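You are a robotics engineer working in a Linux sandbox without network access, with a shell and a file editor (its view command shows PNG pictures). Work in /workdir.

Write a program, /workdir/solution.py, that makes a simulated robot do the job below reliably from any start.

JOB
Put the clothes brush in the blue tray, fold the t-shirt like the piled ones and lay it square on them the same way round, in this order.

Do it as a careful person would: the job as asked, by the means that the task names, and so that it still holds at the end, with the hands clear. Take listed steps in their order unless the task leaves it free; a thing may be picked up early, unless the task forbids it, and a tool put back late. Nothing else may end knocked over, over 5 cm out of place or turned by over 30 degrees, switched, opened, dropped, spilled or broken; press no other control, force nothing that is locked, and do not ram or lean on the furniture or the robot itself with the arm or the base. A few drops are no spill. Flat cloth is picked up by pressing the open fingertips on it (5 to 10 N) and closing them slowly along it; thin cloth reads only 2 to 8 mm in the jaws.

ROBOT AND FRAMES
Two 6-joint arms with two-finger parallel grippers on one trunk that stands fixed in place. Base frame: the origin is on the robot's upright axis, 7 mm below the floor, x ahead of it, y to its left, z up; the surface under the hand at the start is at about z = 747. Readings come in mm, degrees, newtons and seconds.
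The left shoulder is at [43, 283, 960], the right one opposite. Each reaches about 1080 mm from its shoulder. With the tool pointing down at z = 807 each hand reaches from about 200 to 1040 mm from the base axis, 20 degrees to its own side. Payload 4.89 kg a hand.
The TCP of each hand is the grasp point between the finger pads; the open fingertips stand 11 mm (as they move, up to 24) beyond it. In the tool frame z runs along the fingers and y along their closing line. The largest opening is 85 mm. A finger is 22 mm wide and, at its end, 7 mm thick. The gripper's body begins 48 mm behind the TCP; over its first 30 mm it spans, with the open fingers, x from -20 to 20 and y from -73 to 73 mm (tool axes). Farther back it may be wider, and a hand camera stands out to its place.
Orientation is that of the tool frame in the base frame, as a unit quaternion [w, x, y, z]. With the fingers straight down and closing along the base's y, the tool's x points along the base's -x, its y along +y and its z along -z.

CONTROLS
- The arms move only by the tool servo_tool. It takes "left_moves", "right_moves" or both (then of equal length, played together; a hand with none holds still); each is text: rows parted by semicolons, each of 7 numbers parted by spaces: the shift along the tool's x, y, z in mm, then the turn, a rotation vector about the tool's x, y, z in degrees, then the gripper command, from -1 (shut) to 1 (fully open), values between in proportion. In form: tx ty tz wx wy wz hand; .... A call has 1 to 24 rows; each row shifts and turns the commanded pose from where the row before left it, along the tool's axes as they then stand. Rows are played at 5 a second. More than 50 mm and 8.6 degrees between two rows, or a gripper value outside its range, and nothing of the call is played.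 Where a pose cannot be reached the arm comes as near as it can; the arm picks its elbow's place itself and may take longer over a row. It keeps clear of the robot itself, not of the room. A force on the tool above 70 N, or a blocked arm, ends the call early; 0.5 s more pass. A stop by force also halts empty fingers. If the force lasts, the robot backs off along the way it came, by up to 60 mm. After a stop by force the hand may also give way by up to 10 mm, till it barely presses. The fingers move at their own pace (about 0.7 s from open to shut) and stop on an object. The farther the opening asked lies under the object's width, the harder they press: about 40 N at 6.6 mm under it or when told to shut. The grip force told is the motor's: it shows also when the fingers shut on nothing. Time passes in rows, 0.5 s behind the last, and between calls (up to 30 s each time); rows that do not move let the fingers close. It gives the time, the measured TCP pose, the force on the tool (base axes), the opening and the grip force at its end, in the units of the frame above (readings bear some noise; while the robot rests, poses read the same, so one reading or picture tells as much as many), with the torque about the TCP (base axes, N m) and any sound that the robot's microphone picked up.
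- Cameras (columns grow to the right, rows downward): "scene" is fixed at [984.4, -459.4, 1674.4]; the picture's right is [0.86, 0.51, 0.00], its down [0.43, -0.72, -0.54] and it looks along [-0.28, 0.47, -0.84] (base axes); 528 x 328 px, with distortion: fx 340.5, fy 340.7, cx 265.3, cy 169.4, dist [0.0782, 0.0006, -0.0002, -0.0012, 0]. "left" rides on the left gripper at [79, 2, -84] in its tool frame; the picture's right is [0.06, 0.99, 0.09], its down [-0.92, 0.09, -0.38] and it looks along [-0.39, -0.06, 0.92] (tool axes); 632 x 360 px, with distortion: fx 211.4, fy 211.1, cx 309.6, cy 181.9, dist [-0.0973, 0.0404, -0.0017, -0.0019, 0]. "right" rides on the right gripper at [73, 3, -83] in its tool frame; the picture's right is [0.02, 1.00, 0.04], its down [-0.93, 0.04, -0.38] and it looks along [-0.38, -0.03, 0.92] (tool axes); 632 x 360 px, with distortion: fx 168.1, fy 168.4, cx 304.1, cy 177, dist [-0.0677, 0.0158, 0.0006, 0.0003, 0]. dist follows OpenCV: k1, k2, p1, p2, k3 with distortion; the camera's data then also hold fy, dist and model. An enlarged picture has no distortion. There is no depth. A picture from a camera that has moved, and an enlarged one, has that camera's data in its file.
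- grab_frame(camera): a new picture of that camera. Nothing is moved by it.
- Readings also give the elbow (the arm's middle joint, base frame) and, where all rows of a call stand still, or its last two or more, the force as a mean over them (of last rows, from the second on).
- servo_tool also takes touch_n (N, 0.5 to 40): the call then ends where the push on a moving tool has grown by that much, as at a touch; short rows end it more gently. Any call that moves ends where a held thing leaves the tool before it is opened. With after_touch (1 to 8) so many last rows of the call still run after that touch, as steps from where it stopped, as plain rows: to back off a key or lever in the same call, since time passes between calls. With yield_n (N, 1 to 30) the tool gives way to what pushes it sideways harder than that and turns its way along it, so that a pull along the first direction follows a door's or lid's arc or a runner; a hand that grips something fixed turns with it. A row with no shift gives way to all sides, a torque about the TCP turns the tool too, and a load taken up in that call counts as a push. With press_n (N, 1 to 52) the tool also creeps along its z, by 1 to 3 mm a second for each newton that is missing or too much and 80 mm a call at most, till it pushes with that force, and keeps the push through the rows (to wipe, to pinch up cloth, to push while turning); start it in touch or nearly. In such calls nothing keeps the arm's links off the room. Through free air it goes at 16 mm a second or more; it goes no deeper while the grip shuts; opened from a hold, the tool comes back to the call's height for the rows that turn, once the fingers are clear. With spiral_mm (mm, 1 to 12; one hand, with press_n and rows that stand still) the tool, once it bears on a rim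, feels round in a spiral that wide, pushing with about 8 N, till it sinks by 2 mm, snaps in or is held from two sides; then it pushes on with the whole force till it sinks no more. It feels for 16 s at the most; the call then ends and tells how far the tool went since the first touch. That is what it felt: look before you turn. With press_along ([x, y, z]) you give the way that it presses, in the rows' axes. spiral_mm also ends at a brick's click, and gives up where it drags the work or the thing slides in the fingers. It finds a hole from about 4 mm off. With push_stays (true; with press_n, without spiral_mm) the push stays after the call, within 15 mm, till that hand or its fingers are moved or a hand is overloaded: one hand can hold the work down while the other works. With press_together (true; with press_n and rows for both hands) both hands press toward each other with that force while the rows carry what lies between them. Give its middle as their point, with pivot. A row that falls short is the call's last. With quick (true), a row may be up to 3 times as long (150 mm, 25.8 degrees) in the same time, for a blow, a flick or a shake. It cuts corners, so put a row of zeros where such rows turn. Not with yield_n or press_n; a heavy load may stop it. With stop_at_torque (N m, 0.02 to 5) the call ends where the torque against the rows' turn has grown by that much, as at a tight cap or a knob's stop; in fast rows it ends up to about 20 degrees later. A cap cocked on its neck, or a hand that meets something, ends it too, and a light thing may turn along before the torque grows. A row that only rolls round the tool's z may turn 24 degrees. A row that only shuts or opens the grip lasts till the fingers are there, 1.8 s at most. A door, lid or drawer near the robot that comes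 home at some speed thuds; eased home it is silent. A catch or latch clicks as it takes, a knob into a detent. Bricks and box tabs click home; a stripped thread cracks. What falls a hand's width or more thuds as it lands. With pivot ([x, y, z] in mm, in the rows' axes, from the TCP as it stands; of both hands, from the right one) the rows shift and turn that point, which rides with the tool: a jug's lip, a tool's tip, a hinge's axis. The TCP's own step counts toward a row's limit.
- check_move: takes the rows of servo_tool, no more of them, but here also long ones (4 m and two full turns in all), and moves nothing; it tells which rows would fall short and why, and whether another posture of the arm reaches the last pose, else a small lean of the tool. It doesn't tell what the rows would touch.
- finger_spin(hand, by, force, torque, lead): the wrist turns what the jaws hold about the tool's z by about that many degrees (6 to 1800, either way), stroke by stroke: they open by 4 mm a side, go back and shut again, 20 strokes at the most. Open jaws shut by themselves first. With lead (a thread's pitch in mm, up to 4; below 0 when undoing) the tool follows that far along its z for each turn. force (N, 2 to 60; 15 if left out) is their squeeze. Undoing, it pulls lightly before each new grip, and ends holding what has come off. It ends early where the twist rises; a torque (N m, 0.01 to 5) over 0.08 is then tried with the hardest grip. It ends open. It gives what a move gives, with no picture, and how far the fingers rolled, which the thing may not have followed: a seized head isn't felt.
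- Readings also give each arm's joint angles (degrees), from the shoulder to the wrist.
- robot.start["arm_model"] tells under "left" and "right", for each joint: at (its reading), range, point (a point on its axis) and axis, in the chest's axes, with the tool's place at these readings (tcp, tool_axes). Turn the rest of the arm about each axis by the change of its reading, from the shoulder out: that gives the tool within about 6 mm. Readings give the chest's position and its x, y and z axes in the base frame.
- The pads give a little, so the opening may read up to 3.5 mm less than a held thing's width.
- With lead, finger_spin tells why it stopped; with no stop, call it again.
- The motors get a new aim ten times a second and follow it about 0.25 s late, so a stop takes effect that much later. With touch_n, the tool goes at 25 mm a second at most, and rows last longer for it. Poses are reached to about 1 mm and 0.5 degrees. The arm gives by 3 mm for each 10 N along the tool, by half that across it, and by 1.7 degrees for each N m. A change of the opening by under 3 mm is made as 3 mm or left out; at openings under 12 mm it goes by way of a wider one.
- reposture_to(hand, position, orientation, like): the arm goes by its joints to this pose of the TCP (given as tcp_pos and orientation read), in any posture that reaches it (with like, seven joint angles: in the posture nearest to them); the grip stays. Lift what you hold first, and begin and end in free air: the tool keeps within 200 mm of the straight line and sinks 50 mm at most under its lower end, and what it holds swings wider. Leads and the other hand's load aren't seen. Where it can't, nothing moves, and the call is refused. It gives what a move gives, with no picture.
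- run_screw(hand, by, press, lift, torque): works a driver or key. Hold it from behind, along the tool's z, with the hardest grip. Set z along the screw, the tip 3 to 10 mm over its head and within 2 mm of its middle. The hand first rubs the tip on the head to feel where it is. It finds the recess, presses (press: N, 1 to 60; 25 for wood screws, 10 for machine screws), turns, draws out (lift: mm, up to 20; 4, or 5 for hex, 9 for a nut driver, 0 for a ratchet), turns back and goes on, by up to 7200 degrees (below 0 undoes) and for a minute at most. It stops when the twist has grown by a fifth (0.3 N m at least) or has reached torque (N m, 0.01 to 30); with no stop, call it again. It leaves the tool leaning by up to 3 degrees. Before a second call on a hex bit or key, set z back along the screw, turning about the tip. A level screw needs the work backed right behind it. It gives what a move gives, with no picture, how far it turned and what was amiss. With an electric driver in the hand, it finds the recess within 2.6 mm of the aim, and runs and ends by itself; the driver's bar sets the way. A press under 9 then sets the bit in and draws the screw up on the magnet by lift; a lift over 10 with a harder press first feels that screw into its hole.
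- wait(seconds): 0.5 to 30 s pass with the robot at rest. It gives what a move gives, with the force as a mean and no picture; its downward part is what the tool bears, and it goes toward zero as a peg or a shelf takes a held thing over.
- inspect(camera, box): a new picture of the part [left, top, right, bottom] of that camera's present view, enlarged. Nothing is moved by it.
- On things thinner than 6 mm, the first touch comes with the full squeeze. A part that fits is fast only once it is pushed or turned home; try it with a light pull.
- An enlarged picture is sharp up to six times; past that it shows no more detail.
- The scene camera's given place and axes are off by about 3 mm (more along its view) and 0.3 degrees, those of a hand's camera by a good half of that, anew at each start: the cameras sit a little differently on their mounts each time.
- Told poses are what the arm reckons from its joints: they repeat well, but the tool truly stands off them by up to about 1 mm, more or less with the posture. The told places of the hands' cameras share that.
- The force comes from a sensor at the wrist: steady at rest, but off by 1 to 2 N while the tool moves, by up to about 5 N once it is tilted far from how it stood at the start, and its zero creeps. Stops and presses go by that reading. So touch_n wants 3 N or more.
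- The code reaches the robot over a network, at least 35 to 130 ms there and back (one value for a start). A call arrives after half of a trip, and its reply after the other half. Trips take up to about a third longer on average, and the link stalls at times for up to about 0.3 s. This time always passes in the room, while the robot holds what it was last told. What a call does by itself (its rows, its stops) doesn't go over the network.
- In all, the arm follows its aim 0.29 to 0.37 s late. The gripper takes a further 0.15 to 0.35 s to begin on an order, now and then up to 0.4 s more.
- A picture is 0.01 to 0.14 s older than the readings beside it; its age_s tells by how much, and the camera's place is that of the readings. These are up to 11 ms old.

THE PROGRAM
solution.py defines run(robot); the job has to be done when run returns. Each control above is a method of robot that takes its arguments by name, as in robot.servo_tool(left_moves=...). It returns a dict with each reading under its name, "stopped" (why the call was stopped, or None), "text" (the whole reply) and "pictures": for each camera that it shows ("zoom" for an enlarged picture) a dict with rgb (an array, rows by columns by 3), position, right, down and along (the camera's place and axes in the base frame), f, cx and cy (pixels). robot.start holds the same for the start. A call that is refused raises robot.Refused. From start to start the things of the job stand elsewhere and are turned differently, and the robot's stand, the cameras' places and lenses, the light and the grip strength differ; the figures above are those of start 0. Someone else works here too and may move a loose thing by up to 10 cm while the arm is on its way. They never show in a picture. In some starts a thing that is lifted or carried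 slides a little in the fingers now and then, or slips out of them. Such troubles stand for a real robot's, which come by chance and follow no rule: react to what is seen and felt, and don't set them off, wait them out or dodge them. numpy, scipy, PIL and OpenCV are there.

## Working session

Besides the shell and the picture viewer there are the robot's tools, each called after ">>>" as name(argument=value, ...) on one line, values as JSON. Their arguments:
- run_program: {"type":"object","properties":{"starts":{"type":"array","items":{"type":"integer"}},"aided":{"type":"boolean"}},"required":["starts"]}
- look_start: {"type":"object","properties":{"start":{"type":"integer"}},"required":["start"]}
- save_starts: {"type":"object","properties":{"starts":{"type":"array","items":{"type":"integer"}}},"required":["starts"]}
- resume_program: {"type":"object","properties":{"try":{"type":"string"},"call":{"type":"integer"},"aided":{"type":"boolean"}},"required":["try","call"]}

Start 0 reads:
time: 0.0
left_tcp_pos: [603.8, 217.4, 1011.0]
left_orientation: [0.0, 0.0, 1.0, 0.0]
left_contact_force: [0.0, 0.0, 0.0]
left_moment: [0.0, 0.0, 0.0]
left_finger_gap: 85.2
left_gripper_force: 0.1
left_joint angles: [7.1, 12.5, 0.0, 95.6, 108.1, 90.0, 7.1]
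left_elbow: [151.0, 402.0, 1375.0]
right_tcp_pos: [641.0, -249.4, 1046.2]
right_orientation: [0.001, 0.0, 1.0, 0.0]
right_contact_force: [0.0, 0.0, 0.0]
right_moment: [0.0, 0.0, 0.0]
right_finger_gap: 85.2
right_gripper_force: 0.1
right_joint angles: [3.6, 14.6, 0.0, 87.7, 102.3, 90.0, 3.6]
right_elbow: [167.0, -406.0, 1371.3]
chest position: [-0.1, 0.1, 960.1]
chest axes: [[1.0, -0.0001, 0.0], [0.0001, 1.0, 0.0], [0.0, 0.0, 1.0]]
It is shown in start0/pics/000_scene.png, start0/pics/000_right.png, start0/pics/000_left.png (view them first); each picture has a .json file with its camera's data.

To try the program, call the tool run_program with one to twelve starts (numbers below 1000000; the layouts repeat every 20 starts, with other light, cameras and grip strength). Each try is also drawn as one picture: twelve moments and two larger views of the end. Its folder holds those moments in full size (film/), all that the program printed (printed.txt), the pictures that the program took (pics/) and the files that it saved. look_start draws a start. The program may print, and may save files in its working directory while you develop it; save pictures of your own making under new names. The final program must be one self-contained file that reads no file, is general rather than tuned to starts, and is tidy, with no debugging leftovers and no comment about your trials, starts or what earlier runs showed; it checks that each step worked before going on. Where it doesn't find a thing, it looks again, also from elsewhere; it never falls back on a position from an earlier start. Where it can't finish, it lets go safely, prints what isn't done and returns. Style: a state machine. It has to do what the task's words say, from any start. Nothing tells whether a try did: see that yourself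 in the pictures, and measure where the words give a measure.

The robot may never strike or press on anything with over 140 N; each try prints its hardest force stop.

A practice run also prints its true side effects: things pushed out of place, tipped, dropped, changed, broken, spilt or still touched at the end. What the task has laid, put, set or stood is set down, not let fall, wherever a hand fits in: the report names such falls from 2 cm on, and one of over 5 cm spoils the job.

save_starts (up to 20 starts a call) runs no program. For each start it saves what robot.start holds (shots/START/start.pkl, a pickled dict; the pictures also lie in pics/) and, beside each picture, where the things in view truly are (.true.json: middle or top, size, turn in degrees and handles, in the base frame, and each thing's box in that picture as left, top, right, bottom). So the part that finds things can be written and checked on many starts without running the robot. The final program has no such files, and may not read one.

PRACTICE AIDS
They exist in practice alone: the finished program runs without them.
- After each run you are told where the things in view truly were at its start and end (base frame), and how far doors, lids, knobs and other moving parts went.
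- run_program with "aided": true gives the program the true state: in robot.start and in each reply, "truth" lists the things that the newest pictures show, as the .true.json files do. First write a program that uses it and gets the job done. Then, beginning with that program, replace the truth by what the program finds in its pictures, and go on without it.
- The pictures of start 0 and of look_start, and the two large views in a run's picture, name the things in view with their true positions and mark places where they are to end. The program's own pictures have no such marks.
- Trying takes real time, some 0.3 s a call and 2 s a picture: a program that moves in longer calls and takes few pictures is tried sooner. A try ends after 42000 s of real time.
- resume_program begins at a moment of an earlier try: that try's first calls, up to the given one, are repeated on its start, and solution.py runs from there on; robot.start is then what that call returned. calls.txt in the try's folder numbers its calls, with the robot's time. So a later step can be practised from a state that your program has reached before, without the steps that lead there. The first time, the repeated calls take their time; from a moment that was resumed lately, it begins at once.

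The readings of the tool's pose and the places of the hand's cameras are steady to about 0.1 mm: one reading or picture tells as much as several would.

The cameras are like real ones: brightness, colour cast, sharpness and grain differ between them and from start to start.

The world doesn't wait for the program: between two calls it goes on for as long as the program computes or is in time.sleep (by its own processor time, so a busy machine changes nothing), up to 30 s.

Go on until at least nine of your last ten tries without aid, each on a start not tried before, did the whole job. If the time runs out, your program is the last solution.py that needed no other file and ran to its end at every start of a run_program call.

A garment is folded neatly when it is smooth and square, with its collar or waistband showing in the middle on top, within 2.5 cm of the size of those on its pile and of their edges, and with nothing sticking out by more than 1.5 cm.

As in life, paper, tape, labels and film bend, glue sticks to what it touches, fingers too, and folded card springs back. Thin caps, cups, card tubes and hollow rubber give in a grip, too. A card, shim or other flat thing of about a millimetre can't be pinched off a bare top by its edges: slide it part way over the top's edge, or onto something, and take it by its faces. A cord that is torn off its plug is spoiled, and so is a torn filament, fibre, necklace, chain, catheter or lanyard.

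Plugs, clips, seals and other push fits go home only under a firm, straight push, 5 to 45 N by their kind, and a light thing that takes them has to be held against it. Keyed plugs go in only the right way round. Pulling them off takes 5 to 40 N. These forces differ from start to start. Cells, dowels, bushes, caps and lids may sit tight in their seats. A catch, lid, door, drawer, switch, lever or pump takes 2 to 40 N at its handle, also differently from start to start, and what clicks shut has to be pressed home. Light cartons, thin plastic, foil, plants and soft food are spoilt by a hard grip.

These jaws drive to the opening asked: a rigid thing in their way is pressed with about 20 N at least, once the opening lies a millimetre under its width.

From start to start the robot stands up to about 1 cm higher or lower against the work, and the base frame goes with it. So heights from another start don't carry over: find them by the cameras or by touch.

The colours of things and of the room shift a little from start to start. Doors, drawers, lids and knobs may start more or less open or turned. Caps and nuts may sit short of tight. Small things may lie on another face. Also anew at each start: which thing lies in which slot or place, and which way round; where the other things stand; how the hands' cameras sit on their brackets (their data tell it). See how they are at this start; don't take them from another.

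```bash
cd /workdir; ls -laR . | head -50; cat start0/pics/*.json; nproc; free -g; python3 -c "import sys, numpy, scipy, cv2, PIL; print(sys.version, numpy.__version__, scipy.__version__, cv2.__version__)"
```

```text
.:
total 16
drwxr-xr-x  4 agent agent 4096 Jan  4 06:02 .
drwxr-xr-x 22 root  root  4096 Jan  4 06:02 ..
drwxr-xr-x  2 agent agent 4096 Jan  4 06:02 pics
drwxr-xr-x  3 agent agent 4096 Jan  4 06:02 start0

./pics:
total 8
drwxr-xr-x 2 agent agent 4096 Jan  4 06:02 .
drwxr-xr-x 4 agent agent 4096 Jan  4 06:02 ..

./start0:
total 12
drwxr-xr-x 3 agent agent 4096 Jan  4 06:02 .
drwxr-xr-x 4 agent agent 4096 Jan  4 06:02 ..
drwxr-xr-x 2 agent agent 4096 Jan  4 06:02 pics

./start0/pics:
total 840
drwxr-xr-x 2 agent agent   4096 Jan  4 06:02 .
drwxr-xr-x 3 agent agent   4096 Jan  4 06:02 ..
-rw-r--r-- 1 agent agent    276 Jan  1  1970 000_left.json
-rw-r--r-- 1 agent agent 273631 Jan  1  1970 000_left.png
-rw-r--r-- 1 agent agent    276 Jan  1  1970 000_right.json
-rw-r--r-- 1 agent agent 273805 Jan  1  1970 000_right.png
-rw-r--r-- 1 agent agent    275 Jan  1  1970 000_scene.json
-rw-r--r-- 1 agent agent 290752 Jan  1  1970 000_scene.png
{"position": [525.2, 219.8, 1094.7], "right": [-0.0598, 0.9938, -0.0942], "down": [0.92, 0.0914, 0.3811], "along": [0.3874, -0.0639, -0.9197], "f": 211.4, "cx": 309.6, "cy": 181.9, "fy": 211.1, "dist": [-0.0973, 0.0404, -0.0017, -0.0019, 0], "model": "radial", "age_s": 0.141}{"position": [566.8, -245.5, 1129.5], "right": [-0.0214, 0.9988, -0.0455], "down": [0.9248, 0.0371, 0.3787], "along": [0.3799, -0.034, -0.9244], "f": 168.1, "cx": 304.1, "cy": 177.0, "fy": 168.4, "dist": [-0.0677, 0.0158, 0.0006, 0.0003, 0], "model": "radial", "age_s": 0.133}{"position": [984.4, -459.4, 1674.4], "right": [0.8617, 0.5074, 0.0], "down": [0.4256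, -0.7229, -0.5443], "along": [-0.2762, 0.4691, -0.8389], "f": 340.5, "cx": 265.3, "cy": 169.4, "fy": 340.7, "dist": [0.0782, 0.0006, -0.0002, -0.0012, 0], "model": "radial", "age_s": 0.109}2
               total        used        free      shared  buff/cache   available
Mem:               3           0           3           0           0           3
Swap:              0           0           0
3.13.15 (main, Aug  5 2026, 12:25:43) [GCC 15.3.0] 2.3.5 1.16.1 4.12.0
```

View /workdir/start0/pics/000_scene.png

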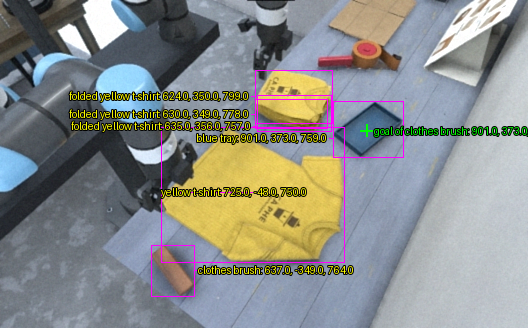

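View /workdir/start0/pics/000_right.png

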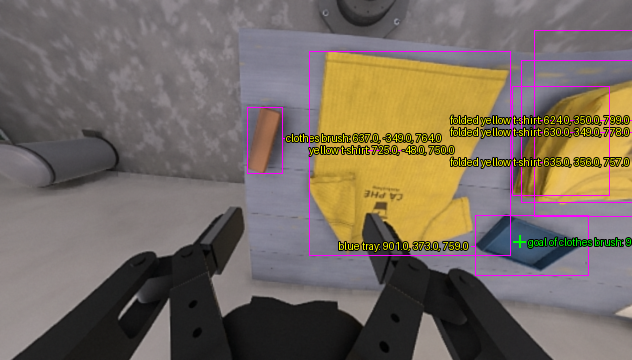

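View /workdir/start0/pics/000_left.png

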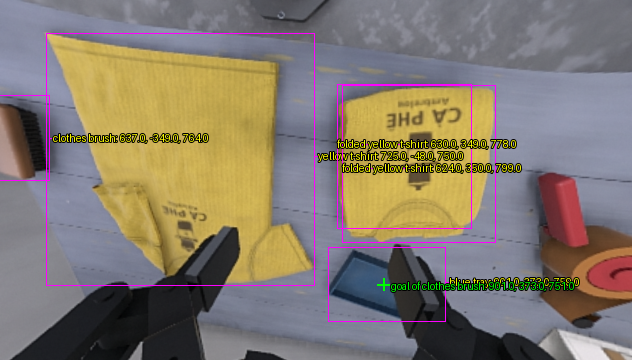

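>>> save_starts(starts=[0,1,2,3,4,5,6,7,8,9,10,11,12,13,14,15,16,17,18,19])

```text
shots/0: start.pkl, pics/000_scene.true.json, pics/000_right.true.json, pics/000_left.true.json
shots/1: start.pkl, pics/000_scene.true.json, pics/000_right.true.json, pics/000_left.true.json
shots/2: start.pkl, pics/000_scene.true.json, pics/000_right.true.json, pics/000_left.true.json
shots/3: start.pkl, pics/000_scene.true.json, pics/000_right.true.json, pics/000_left.true.json
shots/4: start.pkl, pics/000_scene.true.json, pics/000_right.true.json, pics/000_left.true.json
shots/5: start.pkl, pics/000_scene.true.json, pics/000_right.true.json, pics/000_left.true.json
shots/6: start.pkl, pics/000_scene.true.json, pics/000_right.true.json, pics/000_left.true.json
shots/7: start.pkl, pics/000_scene.true.json, pics/000_right.true.json, pics/000_left.true.json
shots/8: start.pkl, pics/000_scene.true.json, pics/000_right.true.json, pics/000_left.true.json
shots/9: start.pkl, pics/000_scene.true.json, pics/000_right.true.json, pics/000_left.true.json
shots/10: start.pkl, pics/000_scene.true.json, pics/000_right.true.json, pics/000_left.true.json
shots/11: start.pkl, pics/000_scene.true.json, pics/000_right.true.json, pics/000_left.true.json
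shots/12: start.pkl, pics/000_scene.true.json, pics/000_right.true.json, pics/000_left.true.json
shots/13: start.pkl, pics/000_scene.true.json, pics/000_right.true.json, pics/000_left.true.json
shots/14: start.pkl, pics/000_scene.true.json, pics/000_right.true.json, pics/000_left.true.json
shots/15: start.pkl, pics/000_scene.true.json, pics/000_right.true.json, pics/000_left.true.json
shots/16: start.pkl, pics/000_scene.true.json, pics/000_right.true.json, pics/000_left.true.json
shots/17: start.pkl, pics/000_scene.true.json, pics/000_right.true.json, pics/000_left.true.json
shots/18: start.pkl, pics/000_scene.true.json, pics/000_right.true.json, pics/000_left.true.json
shots/19: start.pkl, pics/000_scene.true.json, pics/000_right.true.json, pics/000_left.true.json
```

```bash
cd /workdir; ls -R shots/0; cat shots/0/pics/000_scene.true.json; echo; python3 -c "
import pickle
d=pickle.load(open('shots/0/start.pkl','rb'))
for k,v in d.items():
    if k=='pictures':
        for c,p in v.items():
            print(c,{kk:(vv.shape if kk=='rgb' else vv) for kk,vv in p.items()})
    else: print(k,repr(v))
"
mkdir -p dev; cat > dev/mont.py <<'E'
import pickle, numpy as np, cv2
for cam in ['scene','left','right']:
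    for part in range(4):
        ims=[]
        for s in range(part*6,min(20,part*6+6)):
            d=pickle.load(open(f'shots/{s}/start.pkl','rb'))
            im=np.ascontiguousarray(d['pictures'][cam]['rgb'][:,:,::-1])
            im=cv2.resize(im,(790,490)) if cam=='scene' else cv2.resize(im,(790,450))
            cv2.putText(im,str(s),(5,25),0,1,(0,0,255),2)
            ims.append(im)
        while len(ims)<6: ims.append(ims[0]*0)
        cv2.imwrite(f'dev/m_{cam}_{part}.png',np.vstack([np.hstack(ims[i:i+2]) for i in (0,2,4)]))
E
python3 dev/mont.py
```

```text
shots/0:
pics
start.pkl

shots/0/pics:
000_left.json
000_left.png
000_left.true.json
000_right.json
000_right.png
000_right.true.json
000_scene.json
000_scene.png
000_scene.true.json
{"time_s": 0.0, "things": [{"name": "clothes brush", "centre": [637.0, -349.0, 764.0], "size": [140.0, 44.0, 35.0], "yaw": -18.0, "tilt": 0, "foot_top_z": [747.0, 782.0], "box": [151, 245, 194, 296]}, {"name": "blue tray", "top": [901.0, 373.0, 751.0], "size": [198.0, 108.0], "yaw": -109.0}, {"name": "yellow t-shirt", "centre": [725.0, -48.0, 750.0], "corners": [[484.0, 137.0, 749.0], [463.0, -222.0, 749.0], [955.0, -127.0, 767.0], [866.0, 215.0, 750.0]], "top_z": 770.0, "own_corners": [[484.0, 137.0, 749.0], [463.0, -222.0, 749.0], [719.0, -144.0, 757.0], [876.0, 208.0, 749.0]], "lies_open": 0.93, "neck": [949.0, -74.0, 749.0], "box": [161, 127, 344, 262]}, {"name": "folded yellow t-shirt", "centre": [624.0, 350.0, 799.0], "size": [215.0, 244.0, 21.0], "yaw": -79.0, "tilt": 0, "foot_top_z": [788.0, 809.0], "box": [255, 70, 332, 123]}, {"name": "folded yellow t-shirt", "centre": [630.0, 349.0, 778.0], "size": [215.0, 244.0, 21.0], "yaw": -78.0, "tilt": 0, "foot_top_z": [766.0, 790.0], "box": [255, 99, 327, 128]}, {"name": "folded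 yellow t-shirt", "centre": [635.0, 356.0, 757.0], "size": [215.0, 244.0, 21.0], "yaw": -81.0, "tilt": 0, "foot_top_z": [745.0, 769.0], "box": [257, 95, 331, 131]}, {"name": "blue tray", "centre": [901.0, 373.0, 759.0], "size": [210.0, 120.0, 24.0], "yaw": -109.0, "tilt": 0, "foot_top_z": [747.0, 771.0], "box": [333, 101, 403, 157]}]}
stopped None
text 'time: 0.0\nleft_tcp_pos: [603.8, 217.4, 1011.0]\nleft_orientation: [0.0, 0.0, 1.0, 0.0]\nleft_contact_force: [0.0, 0.0, 0.0]\nleft_moment: [0.0, 0.0, 0.0]\nleft_finger_gap: 85.2\nleft_gripper_force: 0.1\nleft_joint angles: [7.1, 12.5, 0.0, 95.6, 108.1, 90.0, 7.1]\nleft_elbow: [151.0, 402.0, 1375.0]\nright_tcp_pos: [641.0, -249.4, 1046.2]\nright_orientation: [0.001, 0.0, 1.0, 0.0]\nright_contact_force: [0.0, 0.0, 0.0]\nright_moment: [0.0, 0.0, 0.0]\nright_finger_gap: 85.2\nright_gripper_force: 0.1\nright_joint angles: [3.6, 14.6, 0.0, 87.7, 102.3, 90.0, 3.6]\nright_elbow: [167.0, -406.0, 1371.3]\nchest position: [-0.1, 0.1, 960.1]\nchest axes: [[1.0, -0.0001, 0.0], [0.0001, 1.0, 0.0], [0.0, 0.0, 1.0]]'
time 0.0
left_tcp_pos [603.8, 217.4, 1011.0]
left_orientation [0.0, 0.0, 1.0, 0.0]
left_contact_force [0.0, 0.0, 0.0]
left_moment [0.0, 0.0, 0.0]
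left_finger_gap 85.2
left_gripper_force 0.1
left_joint angles [7.1, 12.5, 0.0, 95.6, 108.1, 90.0, 7.1]
left_elbow [151.0, 402.0, 1375.0]
right_tcp_pos [641.0, -249.4, 1046.2]
right_orientation [0.001, 0.0, 1.0, 0.0]
right_contact_force [0.0, 0.0, 0.0]
right_moment [0.0, 0.0, 0.0]
right_finger_gap 85.2
right_gripper_force 0.1
right_joint angles [3.6, 14.6, 0.0, 87.7, 102.3, 90.0, 3.6]
right_elbow [167.0, -406.0, 1371.3]
chest position [-0.1, 0.1, 960.1]
chest axes [[1.0, -0.0001, 0.0], [0.0001, 1.0, 0.0], [0.0, 0.0, 1.0]]
scene {'position': array([ 984.4, -459.4, 1674.4]), 'right': array([0.8617, 0.5074, 0.    ]), 'down': array([ 0.4256, -0.7229, -0.5443]), 'along': array([-0.2762,  0.4691, -0.8389]), 'f': 340.5, 'cx': 265.3, 'cy': 169.4, 'fy': 340.7, 'dist': array([ 0.0782,  0.0006, -0.0002, -0.0012,  0.    ]), 'model': 'radial', 'age_s': 0.109, 'rgb': (328, 528, 3)}
right {'position': array([ 566.8, -245.5, 1129.5]), 'right': array([-0.0214,  0.9988, -0.0455]), 'down': array([0.9248, 0.0371, 0.3787]), 'along': array([ 0.3799, -0.034 , -0.9244]), 'f': 168.1, 'cx': 304.1, 'cy': 177.0, 'fy': 168.4, 'dist': array([-0.0677,  0.0158,  0.0006,  0.0003,  0.    ]), 'model': 'radial', 'age_s': 0.133, 'rgb': (360, 632, 3)}
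left {'position': array([ 525.2,  219.8, 1094.7]), 'right': array([-0.0598,  0.9938, -0.0942]), 'down': array([0.92  , 0.0914, 0.3811]), 'along': array([ 0.3874, -0.0639, -0.9197]), 'f': 211.4, 'cx': 309.6, 'cy': 181.9, 'fy': 211.1, 'dist': array([-0.0973,  0.0404, -0.0017, -0.0019,  0.    ]), 'model': 'radial', 'age_s': 0.141, 'rgb': (360, 632, 3)}
arm_model {'left': {'at': [7.09, 12.52, 0.0, 95.61, 108.14, 90.03, 7.1], 'range': [[-170.0, 170.0], [-95.0, 112.0], [0.0, 0.0], [2.0, 164.0], [-66.0, 273.0], [-170.0, 170.0], [-175.0, 175.0]], 'point': [[60.0, 420.0, 0.0], [43.0, 283.1, 0.0], [43.0, 283.1, 0.0], [150.6, 401.7, 414.9], [520.3, 355.7, 292.9], [504.6, 229.6, 292.9], [603.8, 217.3, 193.0]], 'axis': [[0.0, 0.0, -1.0], [0.1235, 0.9923, 0.0], [0.0, 0.0, 0.0], [0.1235, 0.9923, 0.0], [-0.1235, -0.9923, 0.0], [0.9923, -0.1235, 0.0002], [-0.0003, -0.0005, 1.0]], 'slides': [False, False, False, False, False, False, False], 'tcp': [603.9, 217.4, 50.9], 'tool_axes': [[-1.0, -0.0001, -0.0003], [-0.0001, 1.0, 0.0005], [0.0003, 0.0005, -1.0]]}, 'right': {'at': [3.57, 14.61, 0.0, 87.65, 102.33, 89.99, 3.59], 'range': [[-170.0, 170.0], [-95.0, 112.0], [0.0, 0.0], [2.0, 164.0], [-66.0, 273.0], [-170.0, 170.0], [-175.0, 175.0]], 'point': [[60.0, -420.0, 0.0], [51.4, -282.3, 0.0], [51.4, -282.3, 0.0], [166.6, -406.3, 411.3], [548.9, -382.5, 328.0], [541.0, -255.7, 328.0], [640.9, -249.5, 228.1]], 'axis': [[0.0, 0.0, 1.0], [-0.0623, 0.9981, 0.0], [0.0, 0.0, 0.0], [-0.0623, 0.9981, 0.0], [0.0623, -0.9981, 0.0], [-0.9981, -0.0623, -0.0012], [0.0011, 0.0003, -1.0]], 'slides': [False, False, False, False, False, False, False], 'tcp': [641.1, -249.4, 86.1], 'tool_axes': [[-1.0, 0.0004, -0.0011], [0.0004, 1.0, 0.0003], [0.0011, 0.0003, -1.0]]}}
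```

View /workdir/dev/m_scene_0.png

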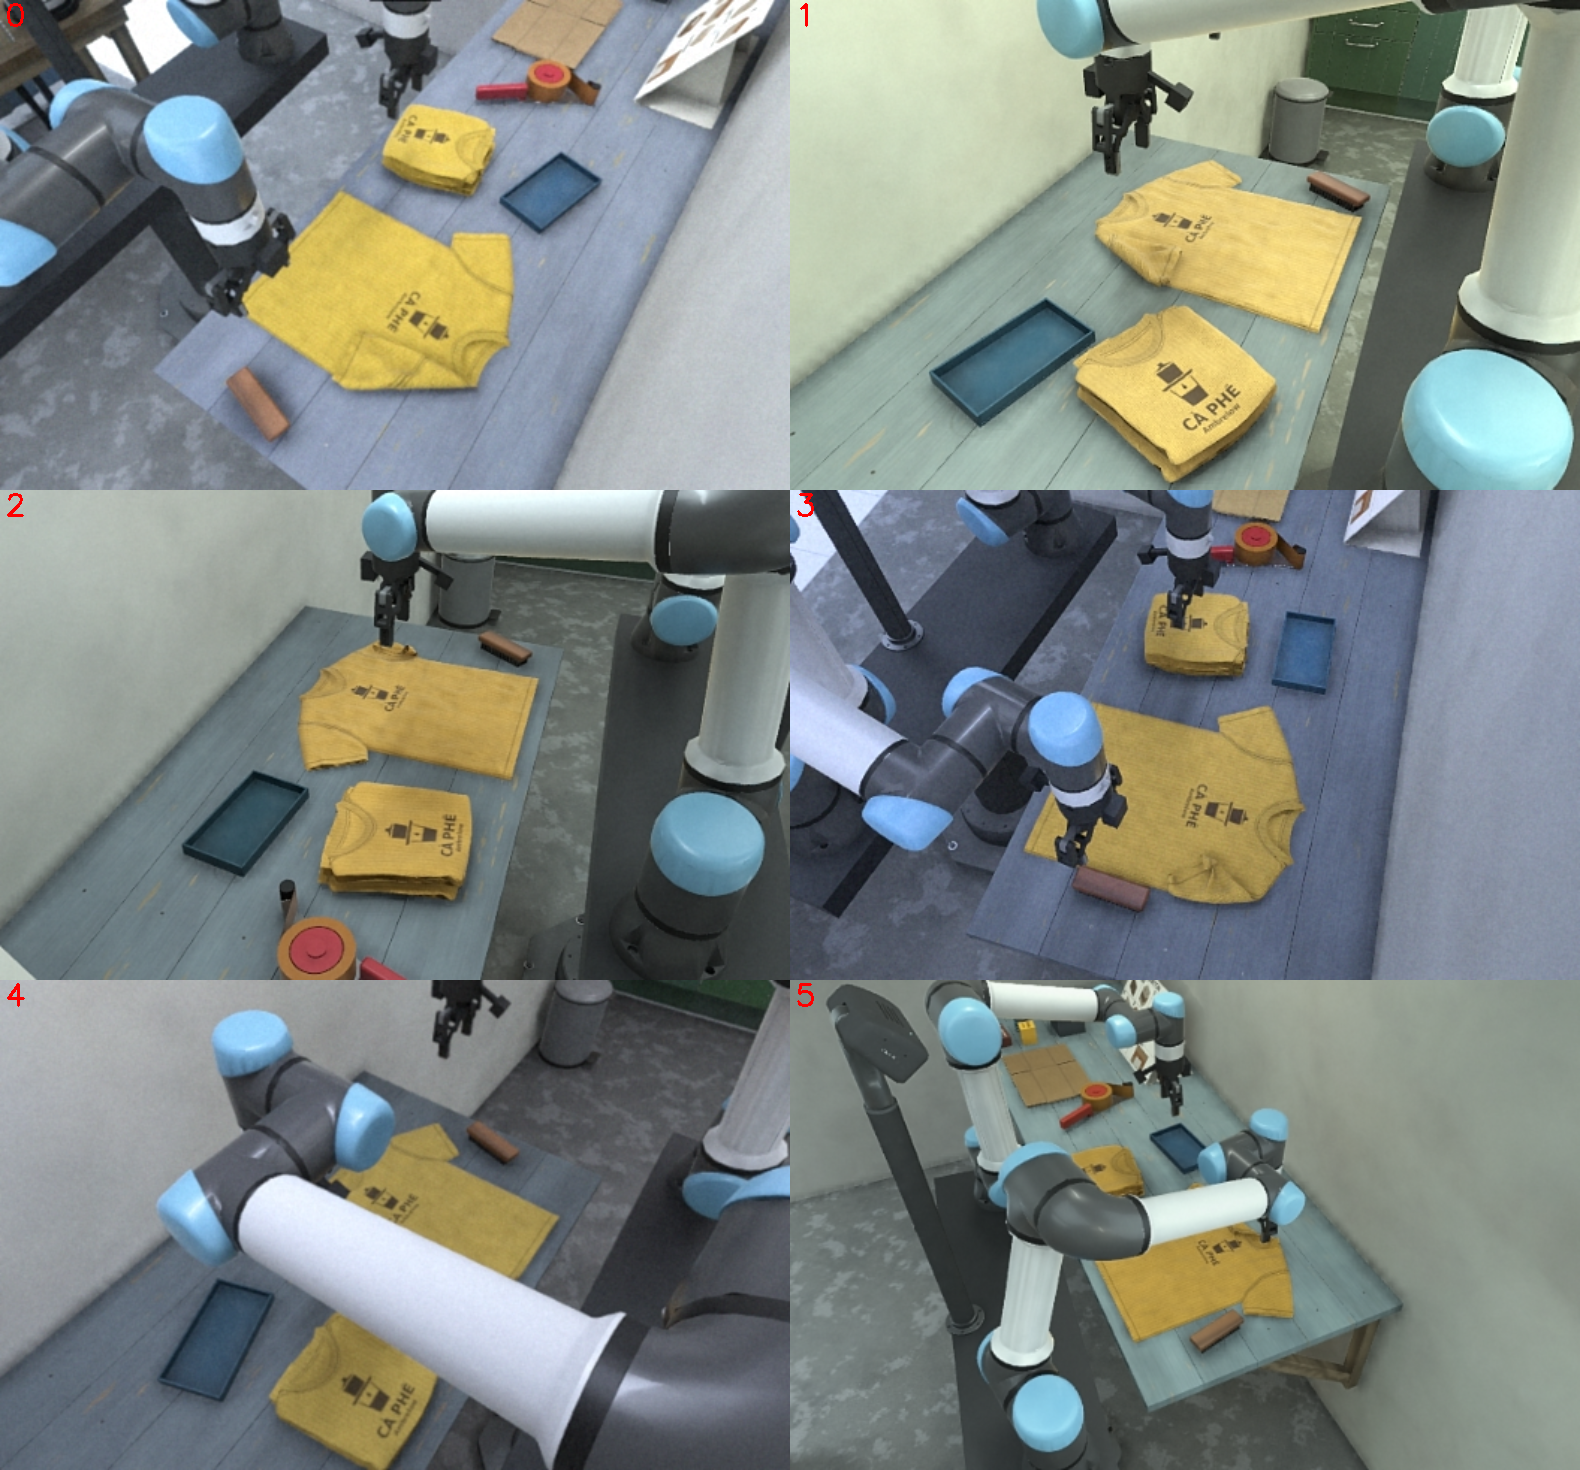

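View /workdir/dev/m_scene_1.png

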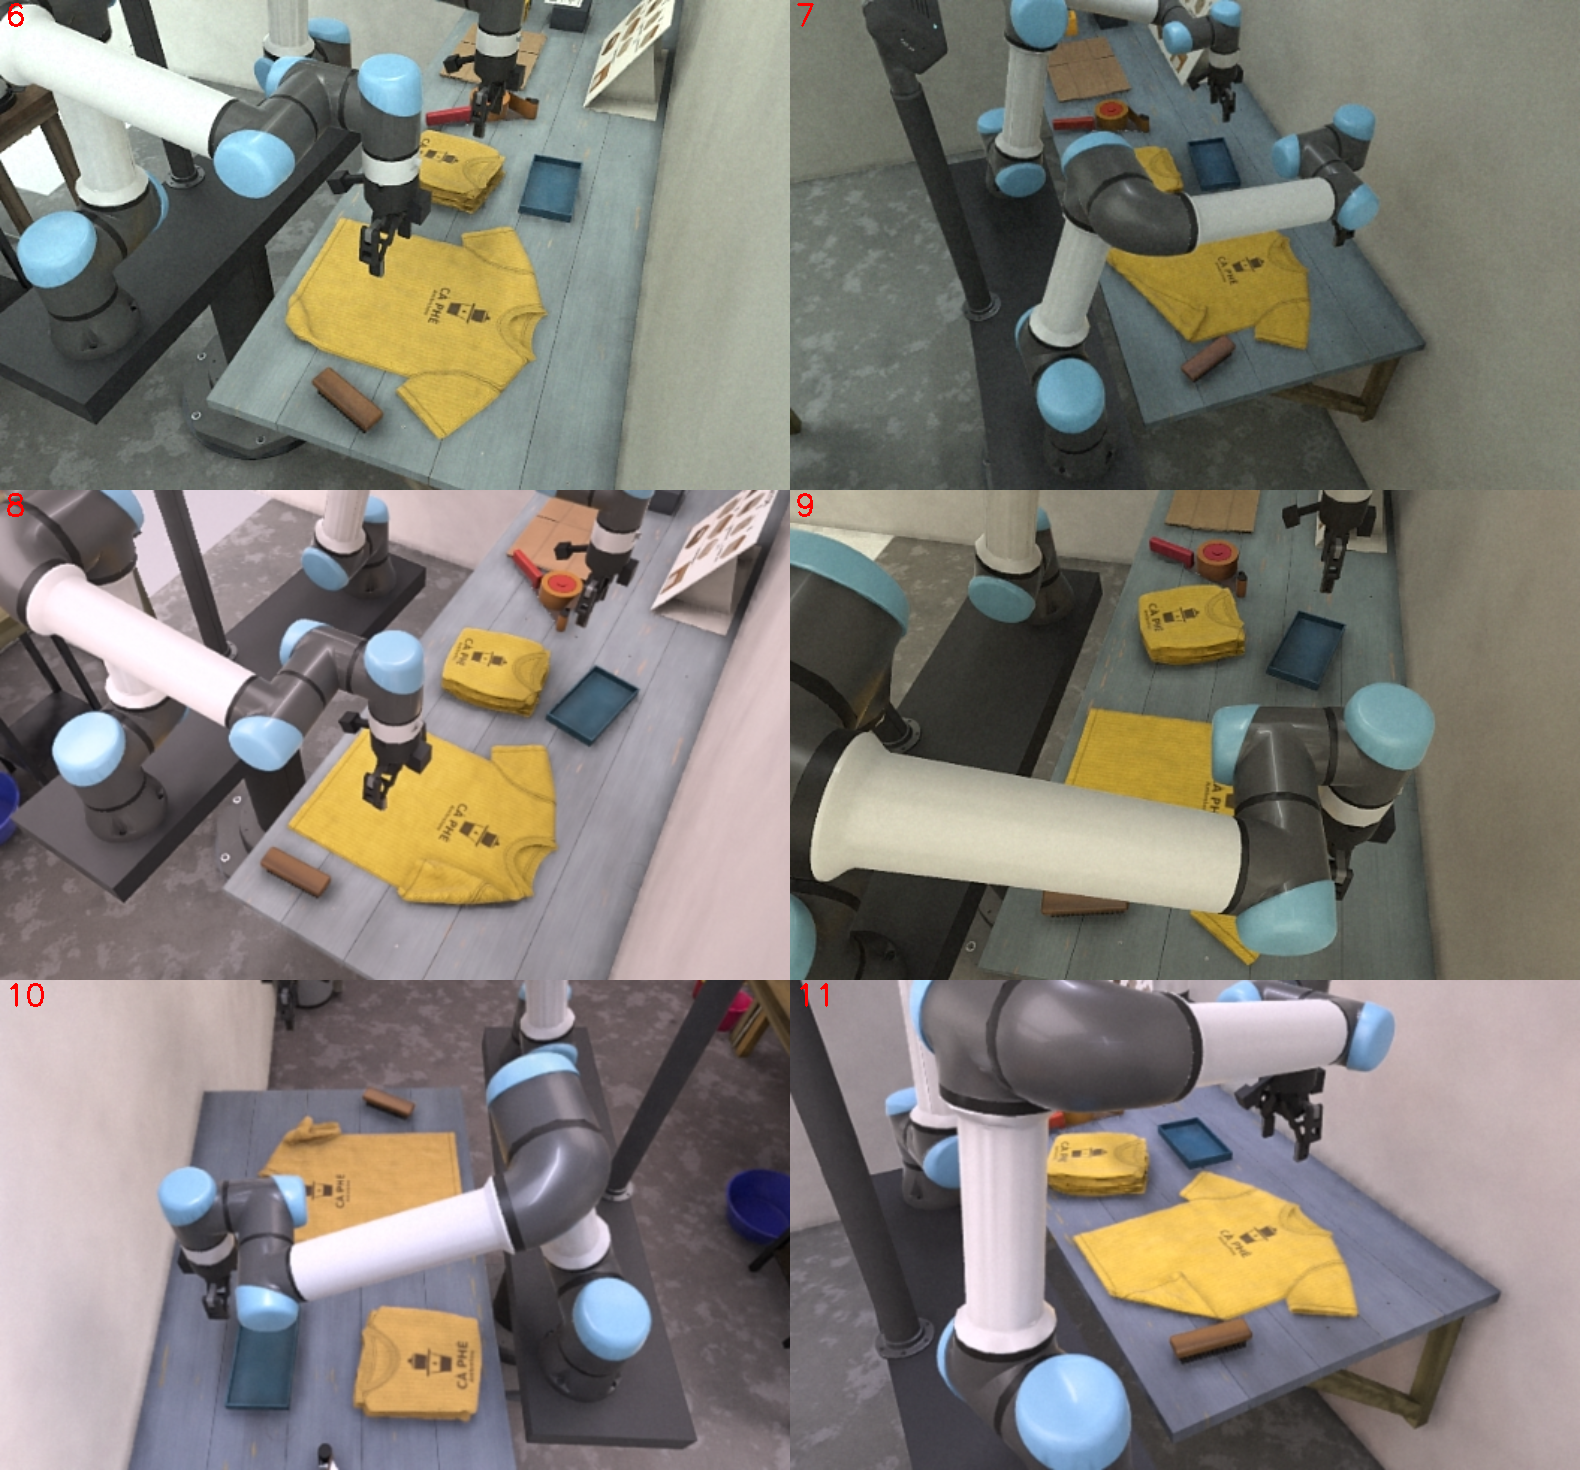

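View /workdir/dev/m_scene_2.png

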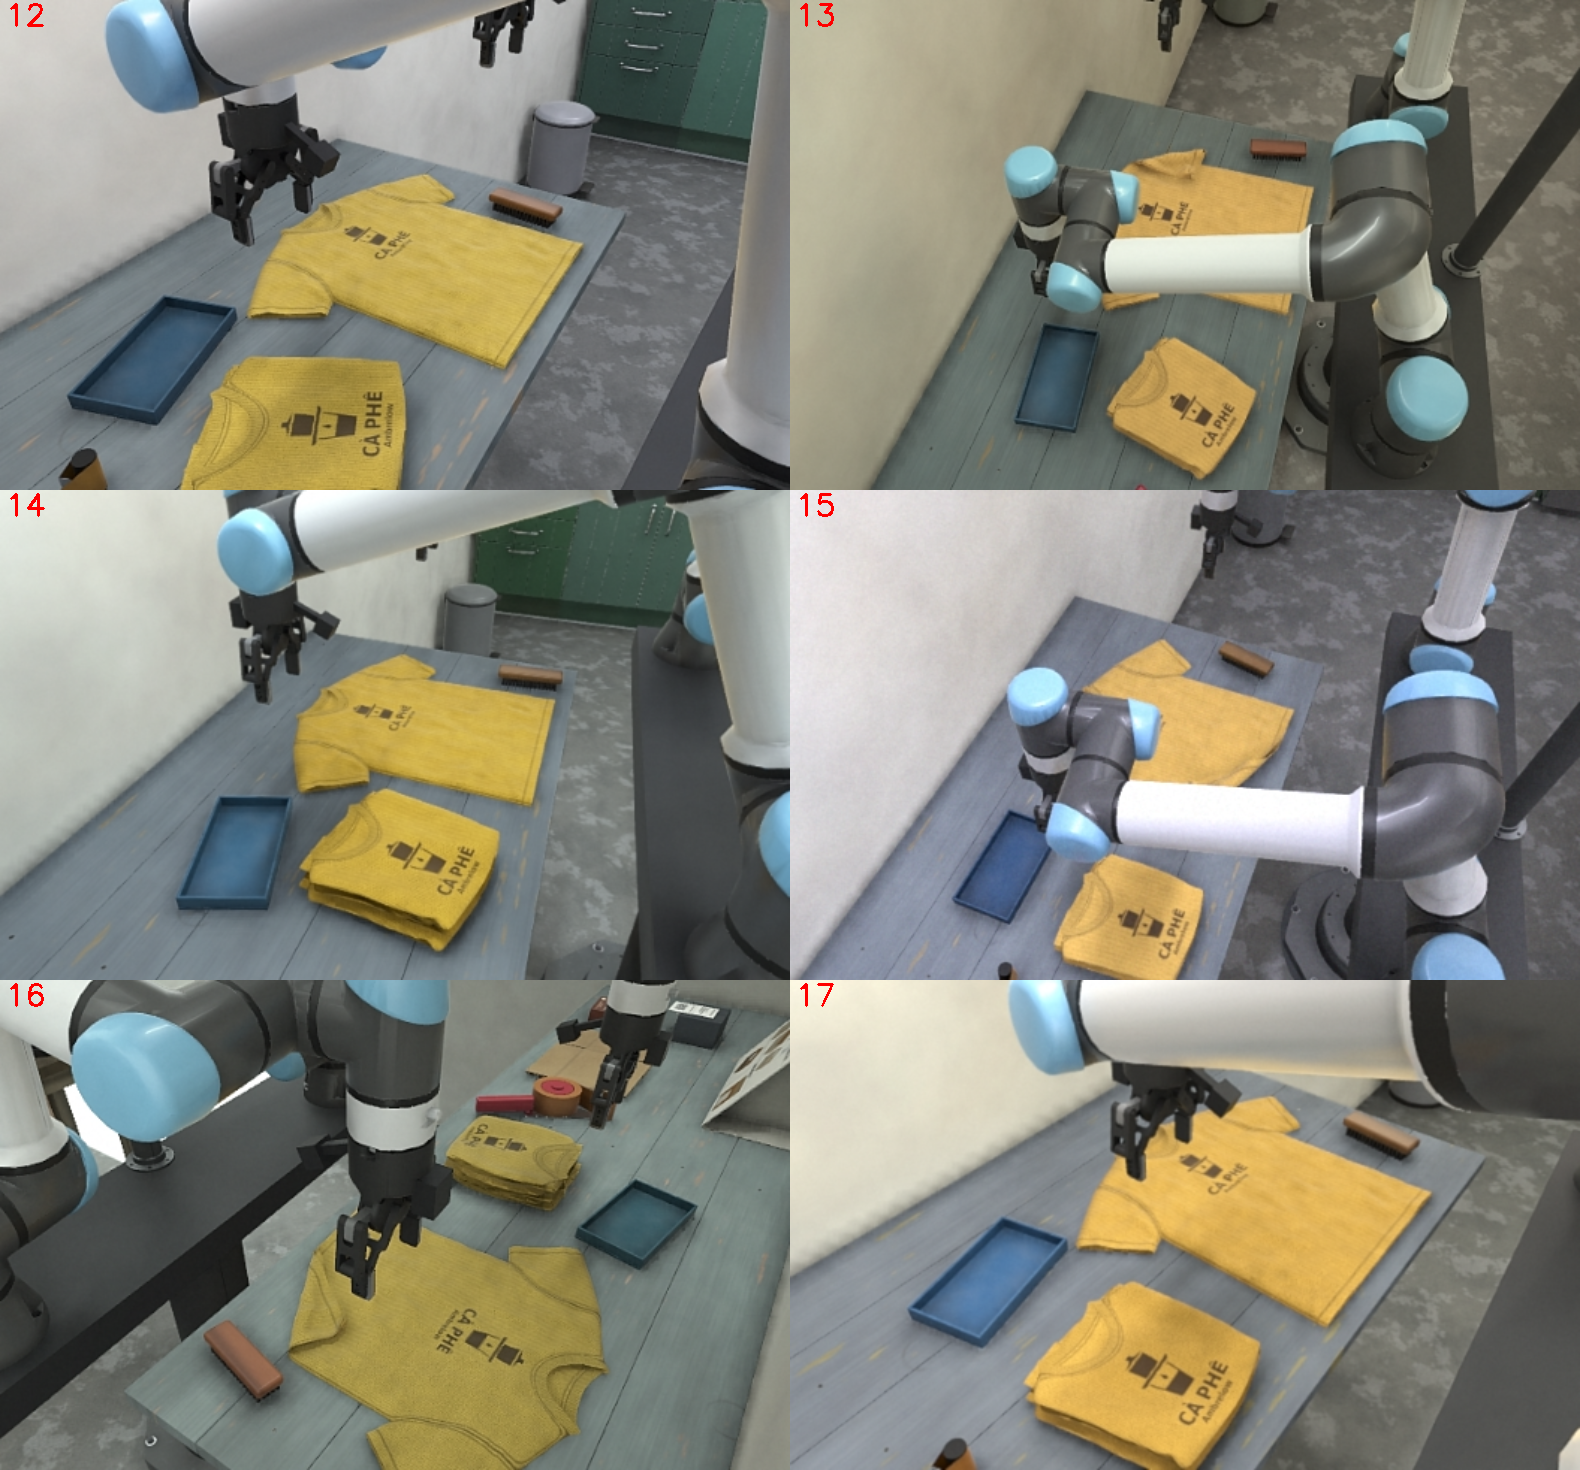

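```bash
cd /workdir; python3 -c "
import json,pickle
for s in range(20):
    t=json.load(open(f'shots/{s}/pics/000_scene.true.json'))
    d=pickle.load(open(f'shots/{s}/start.pkl','rb'))
    print('---',s,d['left_tcp_pos'],d['right_tcp_pos'],'cam',d['pictures']['scene']['position'],[round(d['pictures'][c]['f']) for c in ('scene','left','right')])
    n=0
    for th in t['things']:
        th.pop('box',None)
        if 'folded' in th['name']:
            n+=1
            if n>1: continue
        if 'top' in th: continue
        th.pop('corners',None)
        print('  ',' '.join(f'{v}' if k=='name' else f'{k[:4]}={v}' for k,v in th.items()).replace('.0','').replace(', ',','))
    print('   pile n',n)
"
```

```text
--- 0 [603.8, 217.4, 1011.0] [641.0, -249.4, 1046.2] cam [ 984.4 -459.4 1674.4] [340, 211, 168]
   clothes brush cent=[637,-349,764] size=[140,44,35] yaw=-18 tilt=0 foot=[747,782]
   yellow t-shirt cent=[725,-48,750] top_=770 own_=[[484,137,749],[463,-222,749],[719,-144,757],[876,208,749]] lies=0.93 neck=[949,-74,749]
   folded yellow t-shirt cent=[624,350,799] size=[215,244,21] yaw=-79 tilt=0 foot=[788,809]
   blue tray cent=[901,373,759] size=[210,120,24] yaw=-109 tilt=0 foot=[747,771]
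   pile n 3
--- 1 [540.6, 148.8, 1020.4] [594.1, -382.3, 1048.0] cam [ 169.1  813.4 1419. ] [387, 208, 203]
   clothes brush cent=[291,-325,751] size=[140,44,35] yaw=-26 tilt=0 foot=[734,769]
   yellow t-shirt cent=[484,-92,737] top_=755 own_=[[231,101,736],[224,-263,736],[610,-361,736],[530,-5,747]] lies=0.98 neck=[710,-89,736]
   folded yellow t-shirt cent=[395,313,786] size=[215,244,21] yaw=-114 tilt=0 foot=[775,796]
   blue tray cent=[641,346,746] size=[210,120,24] yaw=-107 tilt=0 foot=[734,758]
   pile n 3
--- 2 [544.6, 133.8, 1061.8] [536.1, -293.7, 1039.7] cam [ 255.6 1097.  1621.4] [457, 192, 284]
   clothes brush cent=[415,-359,760] size=[140,44,35] yaw=-31 tilt=0 foot=[742,777]
   yellow t-shirt cent=[580,-91,745] top_=775 own_=[[321,92,744],[319,-273,745],[724,-287,761],[710,179,745]] lies=1 neck=[801,-98,744]
   folded yellow t-shirt cent=[473,331,794] size=[215,244,21] yaw=-80 tilt=0 foot=[784,805]
   blue tray cent=[743,349,754] size=[210,120,24] yaw=-97 tilt=0 foot=[742,766]
   pile n 3
--- 3 [539.9, 153.1, 1006.8] [597.4, -336.1, 1033.7] cam [ 879.5 -651.3 1920.4] [434, 212, 156]
   clothes brush cent=[592,-329,759] size=[140,44,35] yaw=4 tilt=0 foot=[741,776]
   yellow t-shirt cent=[635,-106,744] top_=772 own_=[[357,38,743],[401,-322,744],[739,-219,772],[732,174,743]] lies=0.98 neck=[858,-86,743]
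   folded yellow t-shirt cent=[501,292,793] size=[215,244,21] yaw=-71 tilt=0 foot=[783,803]
   blue tray cent=[745,353,753] size=[210,120,24] yaw=-80 tilt=0 foot=[741,765]
   pile n 3
--- 4 [567.0, 256.5, 1074.2] [609.5, -278.0, 1036.5] cam [ 201.   548.2 1663.7] [346, 152, 178]
   clothes brush cent=[508,-327,762] size=[140,44,35] yaw=164 tilt=0 foot=[745,780]
   yellow t-shirt cent=[550,-46,748] top_=777 own_=[[394,40,769],[285,-221,747],[670,-322,747],[681,227,747]] lies=1 neck=[773,-49,746]
   folded yellow t-shirt cent=[426,337,797] size=[215,244,21] yaw=-87 tilt=0 foot=[786,807]
   blue tray cent=[699,394,757] size=[210,120,24] yaw=-73 tilt=0 foot=[745,769]
   pile n 3
--- 5 [548.4, 365.6, 1036.5] [598.4, -117.1, 1005.8] cam [   87.7 -1043.1  2048.7] [430, 189, 198]
   clothes brush cent=[475,-207,767] size=[140,44,35] yaw=19 tilt=0 foot=[749,784]
   yellow t-shirt cent=[518,45,752] top_=780 own_=[[245,201,751],[281,-162,752],[679,-208,751],[625,324,757]] lies=0.99 neck=[692,52,771]
   folded yellow t-shirt cent=[345,429,801] size=[215,244,21] yaw=-89 tilt=0 foot=[791,811]
   blue tray cent=[632,501,761] size=[210,120,24] yaw=-77 tilt=0 foot=[749,773]
   pile n 3
--- 6 [562.0, 194.6, 1035.2] [572.2, -242.7, 1067.6] cam [ 881.3 -856.8 1742.8] [434, 173, 208]
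   clothes brush cent=[530,-329,753] size=[140,44,35] yaw=-16 tilt=0 foot=[735,770]
   yellow t-shirt cent=[551,-49,738] top_=754 own_=[[271,100,737],[345,-206,737],[708,-307,736],[645,237,737]] lies=1 neck=[772,-24,737]
   folded yellow t-shirt cent=[430,349,787] size=[215,244,21] yaw=-91 tilt=0 foot=[777,797]
   blue tray cent=[672,417,747] size=[210,120,24] yaw=-81 tilt=0 foot=[735,759]
   pile n 3
--- 7 [642.7, 333.4, 977.7] [674.4, -220.6, 1039.8] cam [   32.  -1069.7  2074.3] [443, 153, 167]
   clothes brush cent=[387,-285,755] size=[140,44,35] yaw=22 tilt=0 foot=[738,773]
   yellow t-shirt cent=[508,-37,741] top_=761 own_=[[240,135,741],[437,-142,759],[627,-313,739],[628,235,740]] lies=0.94 neck=[724,-40,739]
   blue tray cent=[650,372,750] size=[210,120,24] yaw=-98 tilt=0 foot=[738,762]
   folded yellow t-shirt cent=[409,359,789] size=[215,244,21] yaw=-90 tilt=0 foot=[779,800]
   pile n 3
--- 8 [666.4, 322.8, 1058.0] [560.8, -221.6, 1043.8] cam [ 875.6 -703.5 1907.9] [430, 182, 180]
   clothes brush cent=[407,-338,754] size=[140,44,35] yaw=4 tilt=0 foot=[737,772]
   yellow t-shirt cent=[569,-64,740] top_=763 own_=[[307,100,738],[322,-261,739],[598,-174,746],[691,207,739]] lies=0.97 neck=[795,-65,738]
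   folded yellow t-shirt cent=[488,343,789] size=[215,244,21] yaw=-76 tilt=0 foot=[778,799]
   blue tray cent=[725,383,749] size=[210,120,24] yaw=-100 tilt=0 foot=[737,761]
   pile n 3
--- 9 [676.6, 342.4, 1017.3] [686.8, -198.2, 973.2] cam [ 553.2 -519.9 1635.7] [356, 184, 195]
   clothes brush cent=[344,-238,759] size=[140,44,35] yaw=12 tilt=0 foot=[741,776]
   yellow t-shirt cent=[495,-16,744] top_=768 own_=[[237,171,743],[237,-191,743],[624,-283,743],[567,84,756]] lies=0.98 neck=[718,-8,743]
   blue tray cent=[687,416,753] size=[210,120,24] yaw=-107 tilt=0 foot=[741,765]
   folded yellow t-shirt cent=[410,437,793] size=[215,244,21] yaw=-69 tilt=0 foot=[783,803]
   pile n 3
--- 10 [698.7, 370.0, 976.5] [646.9, -288.3, 1043.3] cam [ 431.1  855.4 1934.1] [407, 184, 171]
   clothes brush cent=[428,-295,756] size=[140,44,35] yaw=-27 tilt=0 foot=[739,774]
   yellow t-shirt cent=[508,-15,742] top_=785 own_=[[241,154,740],[258,-210,741],[641,-236,756],[625,262,741]] lies=1 neck=[729,-10,740]
   blue tray cent=[668,399,751] size=[210,120,24] yaw=-90 tilt=0 foot=[739,763]
   folded yellow t-shirt cent=[360,420,791] size=[215,244,21] yaw=-94 tilt=0 foot=[780,801]
   pile n 3
--- 11 [591.6, 359.2, 1016.5] [547.8, -118.8, 1053.3] cam [ -56.4 -868.6 1581.1] [434, 209, 193]
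   clothes brush cent=[367,-206,754] size=[140,44,35] yaw=-9 tilt=0 foot=[737,772]
   yellow t-shirt cent=[529,21,739] top_=753 own_=[[269,203,738],[408,-15,751],[650,-257,739],[656,291,739]] lies=1 neck=[750,16,738]
   folded yellow t-shirt cent=[421,418,789] size=[215,244,21] yaw=-115 tilt=0 foot=[778,799]
   blue tray cent=[692,428,749] size=[210,120,24] yaw=-95 tilt=0 foot=[737,761]
   pile n 3
--- 12 [590.8, 264.5, 985.4] [559.3, -207.9, 1073.2] cam [  97.   694.6 1363.4] [418, 188, 174]
   clothes brush cent=[534,-315,754] size=[140,44,35] yaw=0 tilt=0 foot=[736,771]
   yellow t-shirt cent=[638,-72,739] top_=744 own_=[[362,85,738],[397,-278,739],[790,-333,739],[738,213,739]] lies=1 neck=[861,-51,738]
   folded yellow t-shirt cent=[486,350,788] size=[215,244,21] yaw=-54 tilt=0 foot=[778,799]
   blue tray cent=[759,350,748] size=[210,120,24] yaw=-68 tilt=0 foot=[736,760]
   red tape gun cent=[527,616,765] size=[307,125,58] yaw=-21 tilt=0 foot=[736,794] hand=[[433,633,765]]
   pile n 3
--- 13 [704.9, 312.5, 1005.6] [612.1, -270.9, 1088.1] cam [ 381.6  882.  2022.2] [438, 207, 146]
   clothes brush cent=[335,-276,766] size=[140,44,35] yaw=7 tilt=0 foot=[749,784]
   yellow t-shirt cent=[505,-19,752] top_=776 own_=[[264,180,751],[236,-183,751],[537,-154,772],[658,238,751]] lies=0.99 neck=[728,-45,751]
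   blue tray cent=[706,414,761] size=[210,120,24] yaw=-88 tilt=0 foot=[749,773]
   folded yellow t-shirt cent=[449,433,801] size=[215,244,21] yaw=-112 tilt=0 foot=[790,811]
   pile n 3
--- 14 [703.5, 248.7, 966.2] [631.6, -298.9, 1013.1] cam [ 316.3  911.2 1381.5] [388, 151, 149]
   clothes brush cent=[380,-300,748] size=[140,44,35] yaw=4 tilt=0 foot=[730,765]
   yellow t-shirt cent=[579,-59,732] top_=737 own_=[[322,127,732],[316,-237,733],[701,-336,733],[711,213,733]] lies=1 neck=[803,-63,732]
   blue tray cent=[725,375,742] size=[210,120,24] yaw=-73 tilt=0 foot=[730,754]
   folded yellow t-shirt cent=[481,343,782] size=[215,244,21] yaw=-99 tilt=0 foot=[772,792]
   pile n 3
--- 15 [682.8, 318.8, 1039.6] [595.3, -368.5, 1015.5] cam [ 377.2  787.8 1961.6] [434, 217, 205]
   clothes brush cent=[492,-333,758] size=[140,44,35] yaw=-19 tilt=0 foot=[740,775]
   yellow t-shirt cent=[632,-71,743] top_=769 own_=[[539,49,757],[350,-219,743],[725,-356,743],[786,189,742]] lies=1 neck=[852,-94,742]
   folded yellow t-shirt cent=[566,385,792] size=[215,244,21] yaw=-95 tilt=0 foot=[782,802]
   blue tray cent=[841,328,752] size=[210,120,24] yaw=-96 tilt=0 foot=[740,764]
   red tape gun cent=[625,611,769] size=[307,125,58] yaw=-14 tilt=0 foot=[740,798] hand=[[530,616,769]]
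   pile n 3
--- 16 [662.4, 264.9, 1005.9] [575.6, -233.6, 1041.0] cam [ 801.4 -634.5 1459.3] [413, 149, 175]
   clothes brush cent=[361,-255,762] size=[140,44,35] yaw=-16 tilt=0 foot=[745,780]
   yellow t-shirt cent=[559,-33,747] top_=773 own_=[[303,156,746],[441,-123,773],[670,-313,747],[694,235,747]] lies=0.99 neck=[778,-44,746]
   blue tray cent=[748,367,757] size=[210,120,24] yaw=-103 tilt=0 foot=[745,769]
   folded yellow t-shirt cent=[492,413,797] size=[215,244,21] yaw=-86 tilt=0 foot=[786,807]
   pile n 3
--- 17 [547.3, 120.7, 989.7] [599.9, -378.6, 1007.5] cam [ 171.   621.6 1437.8] [434, 169, 193]
   clothes brush cent=[445,-415,752] size=[140,44,35] yaw=-11 tilt=0 foot=[735,770]
   yellow t-shirt cent=[581,-156,737] top_=742 own_=[[331,40,736],[312,-325,738],[693,-437,737],[721,112,737]] lies=1 neck=[804,-167,736]
   folded yellow t-shirt cent=[473,259,787] size=[215,244,21] yaw=-84 tilt=0 foot=[776,797]
   blue tray cent=[765,241,747] size=[210,120,24] yaw=-80 tilt=0 foot=[735,759]
   pile n 3
--- 18 [560.4, 10.5, 1036.7] [476.2, -439.1, 1015.6] cam [  594.2 -1125.9  1645.1] [439, 185, 182]
   clothes brush cent=[429,-445,762] size=[140,44,35] yaw=6 tilt=0 foot=[745,780]
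   yellow t-shirt cent=[559,-218,747] top_=752 own_=[[322,-7,746],[280,-369,748],[653,-506,747],[716,40,747]] lies=1 neck=[781,-244,746]
   folded yellow t-shirt cent=[543,246,797] size=[215,244,21] yaw=-87 tilt=0 foot=[786,807]
   blue tray cent=[773,177,757] size=[210,120,24] yaw=-93 tilt=0 foot=[745,769]
   pile n 3
--- 19 [699.8, 186.0, 987.6] [502.4, -248.6, 1067.9] cam [ 851.9 -548.1 1646.5] [327, 173, 203]
   clothes brush cent=[604,-369,765] size=[140,44,35] yaw=17 tilt=0 foot=[747,782]
   yellow t-shirt cent=[710,-95,751] top_=779 own_=[[445,68,749],[472,-296,750],[835,-349,765],[828,184,750]] lies=0.91 neck=[814,-76,753]
   folded yellow t-shirt cent=[573,327,799] size=[215,244,21] yaw=-63 tilt=0 foot=[789,809]
   blue tray cent=[843,369,759] size=[210,120,24] yaw=-85 tilt=0 foot=[747,771]
   red tape gun cent=[588,571,776] size=[307,125,58] yaw=-15 tilt=0 foot=[747,805] hand=[[494,579,776]]
   pile n 3
```

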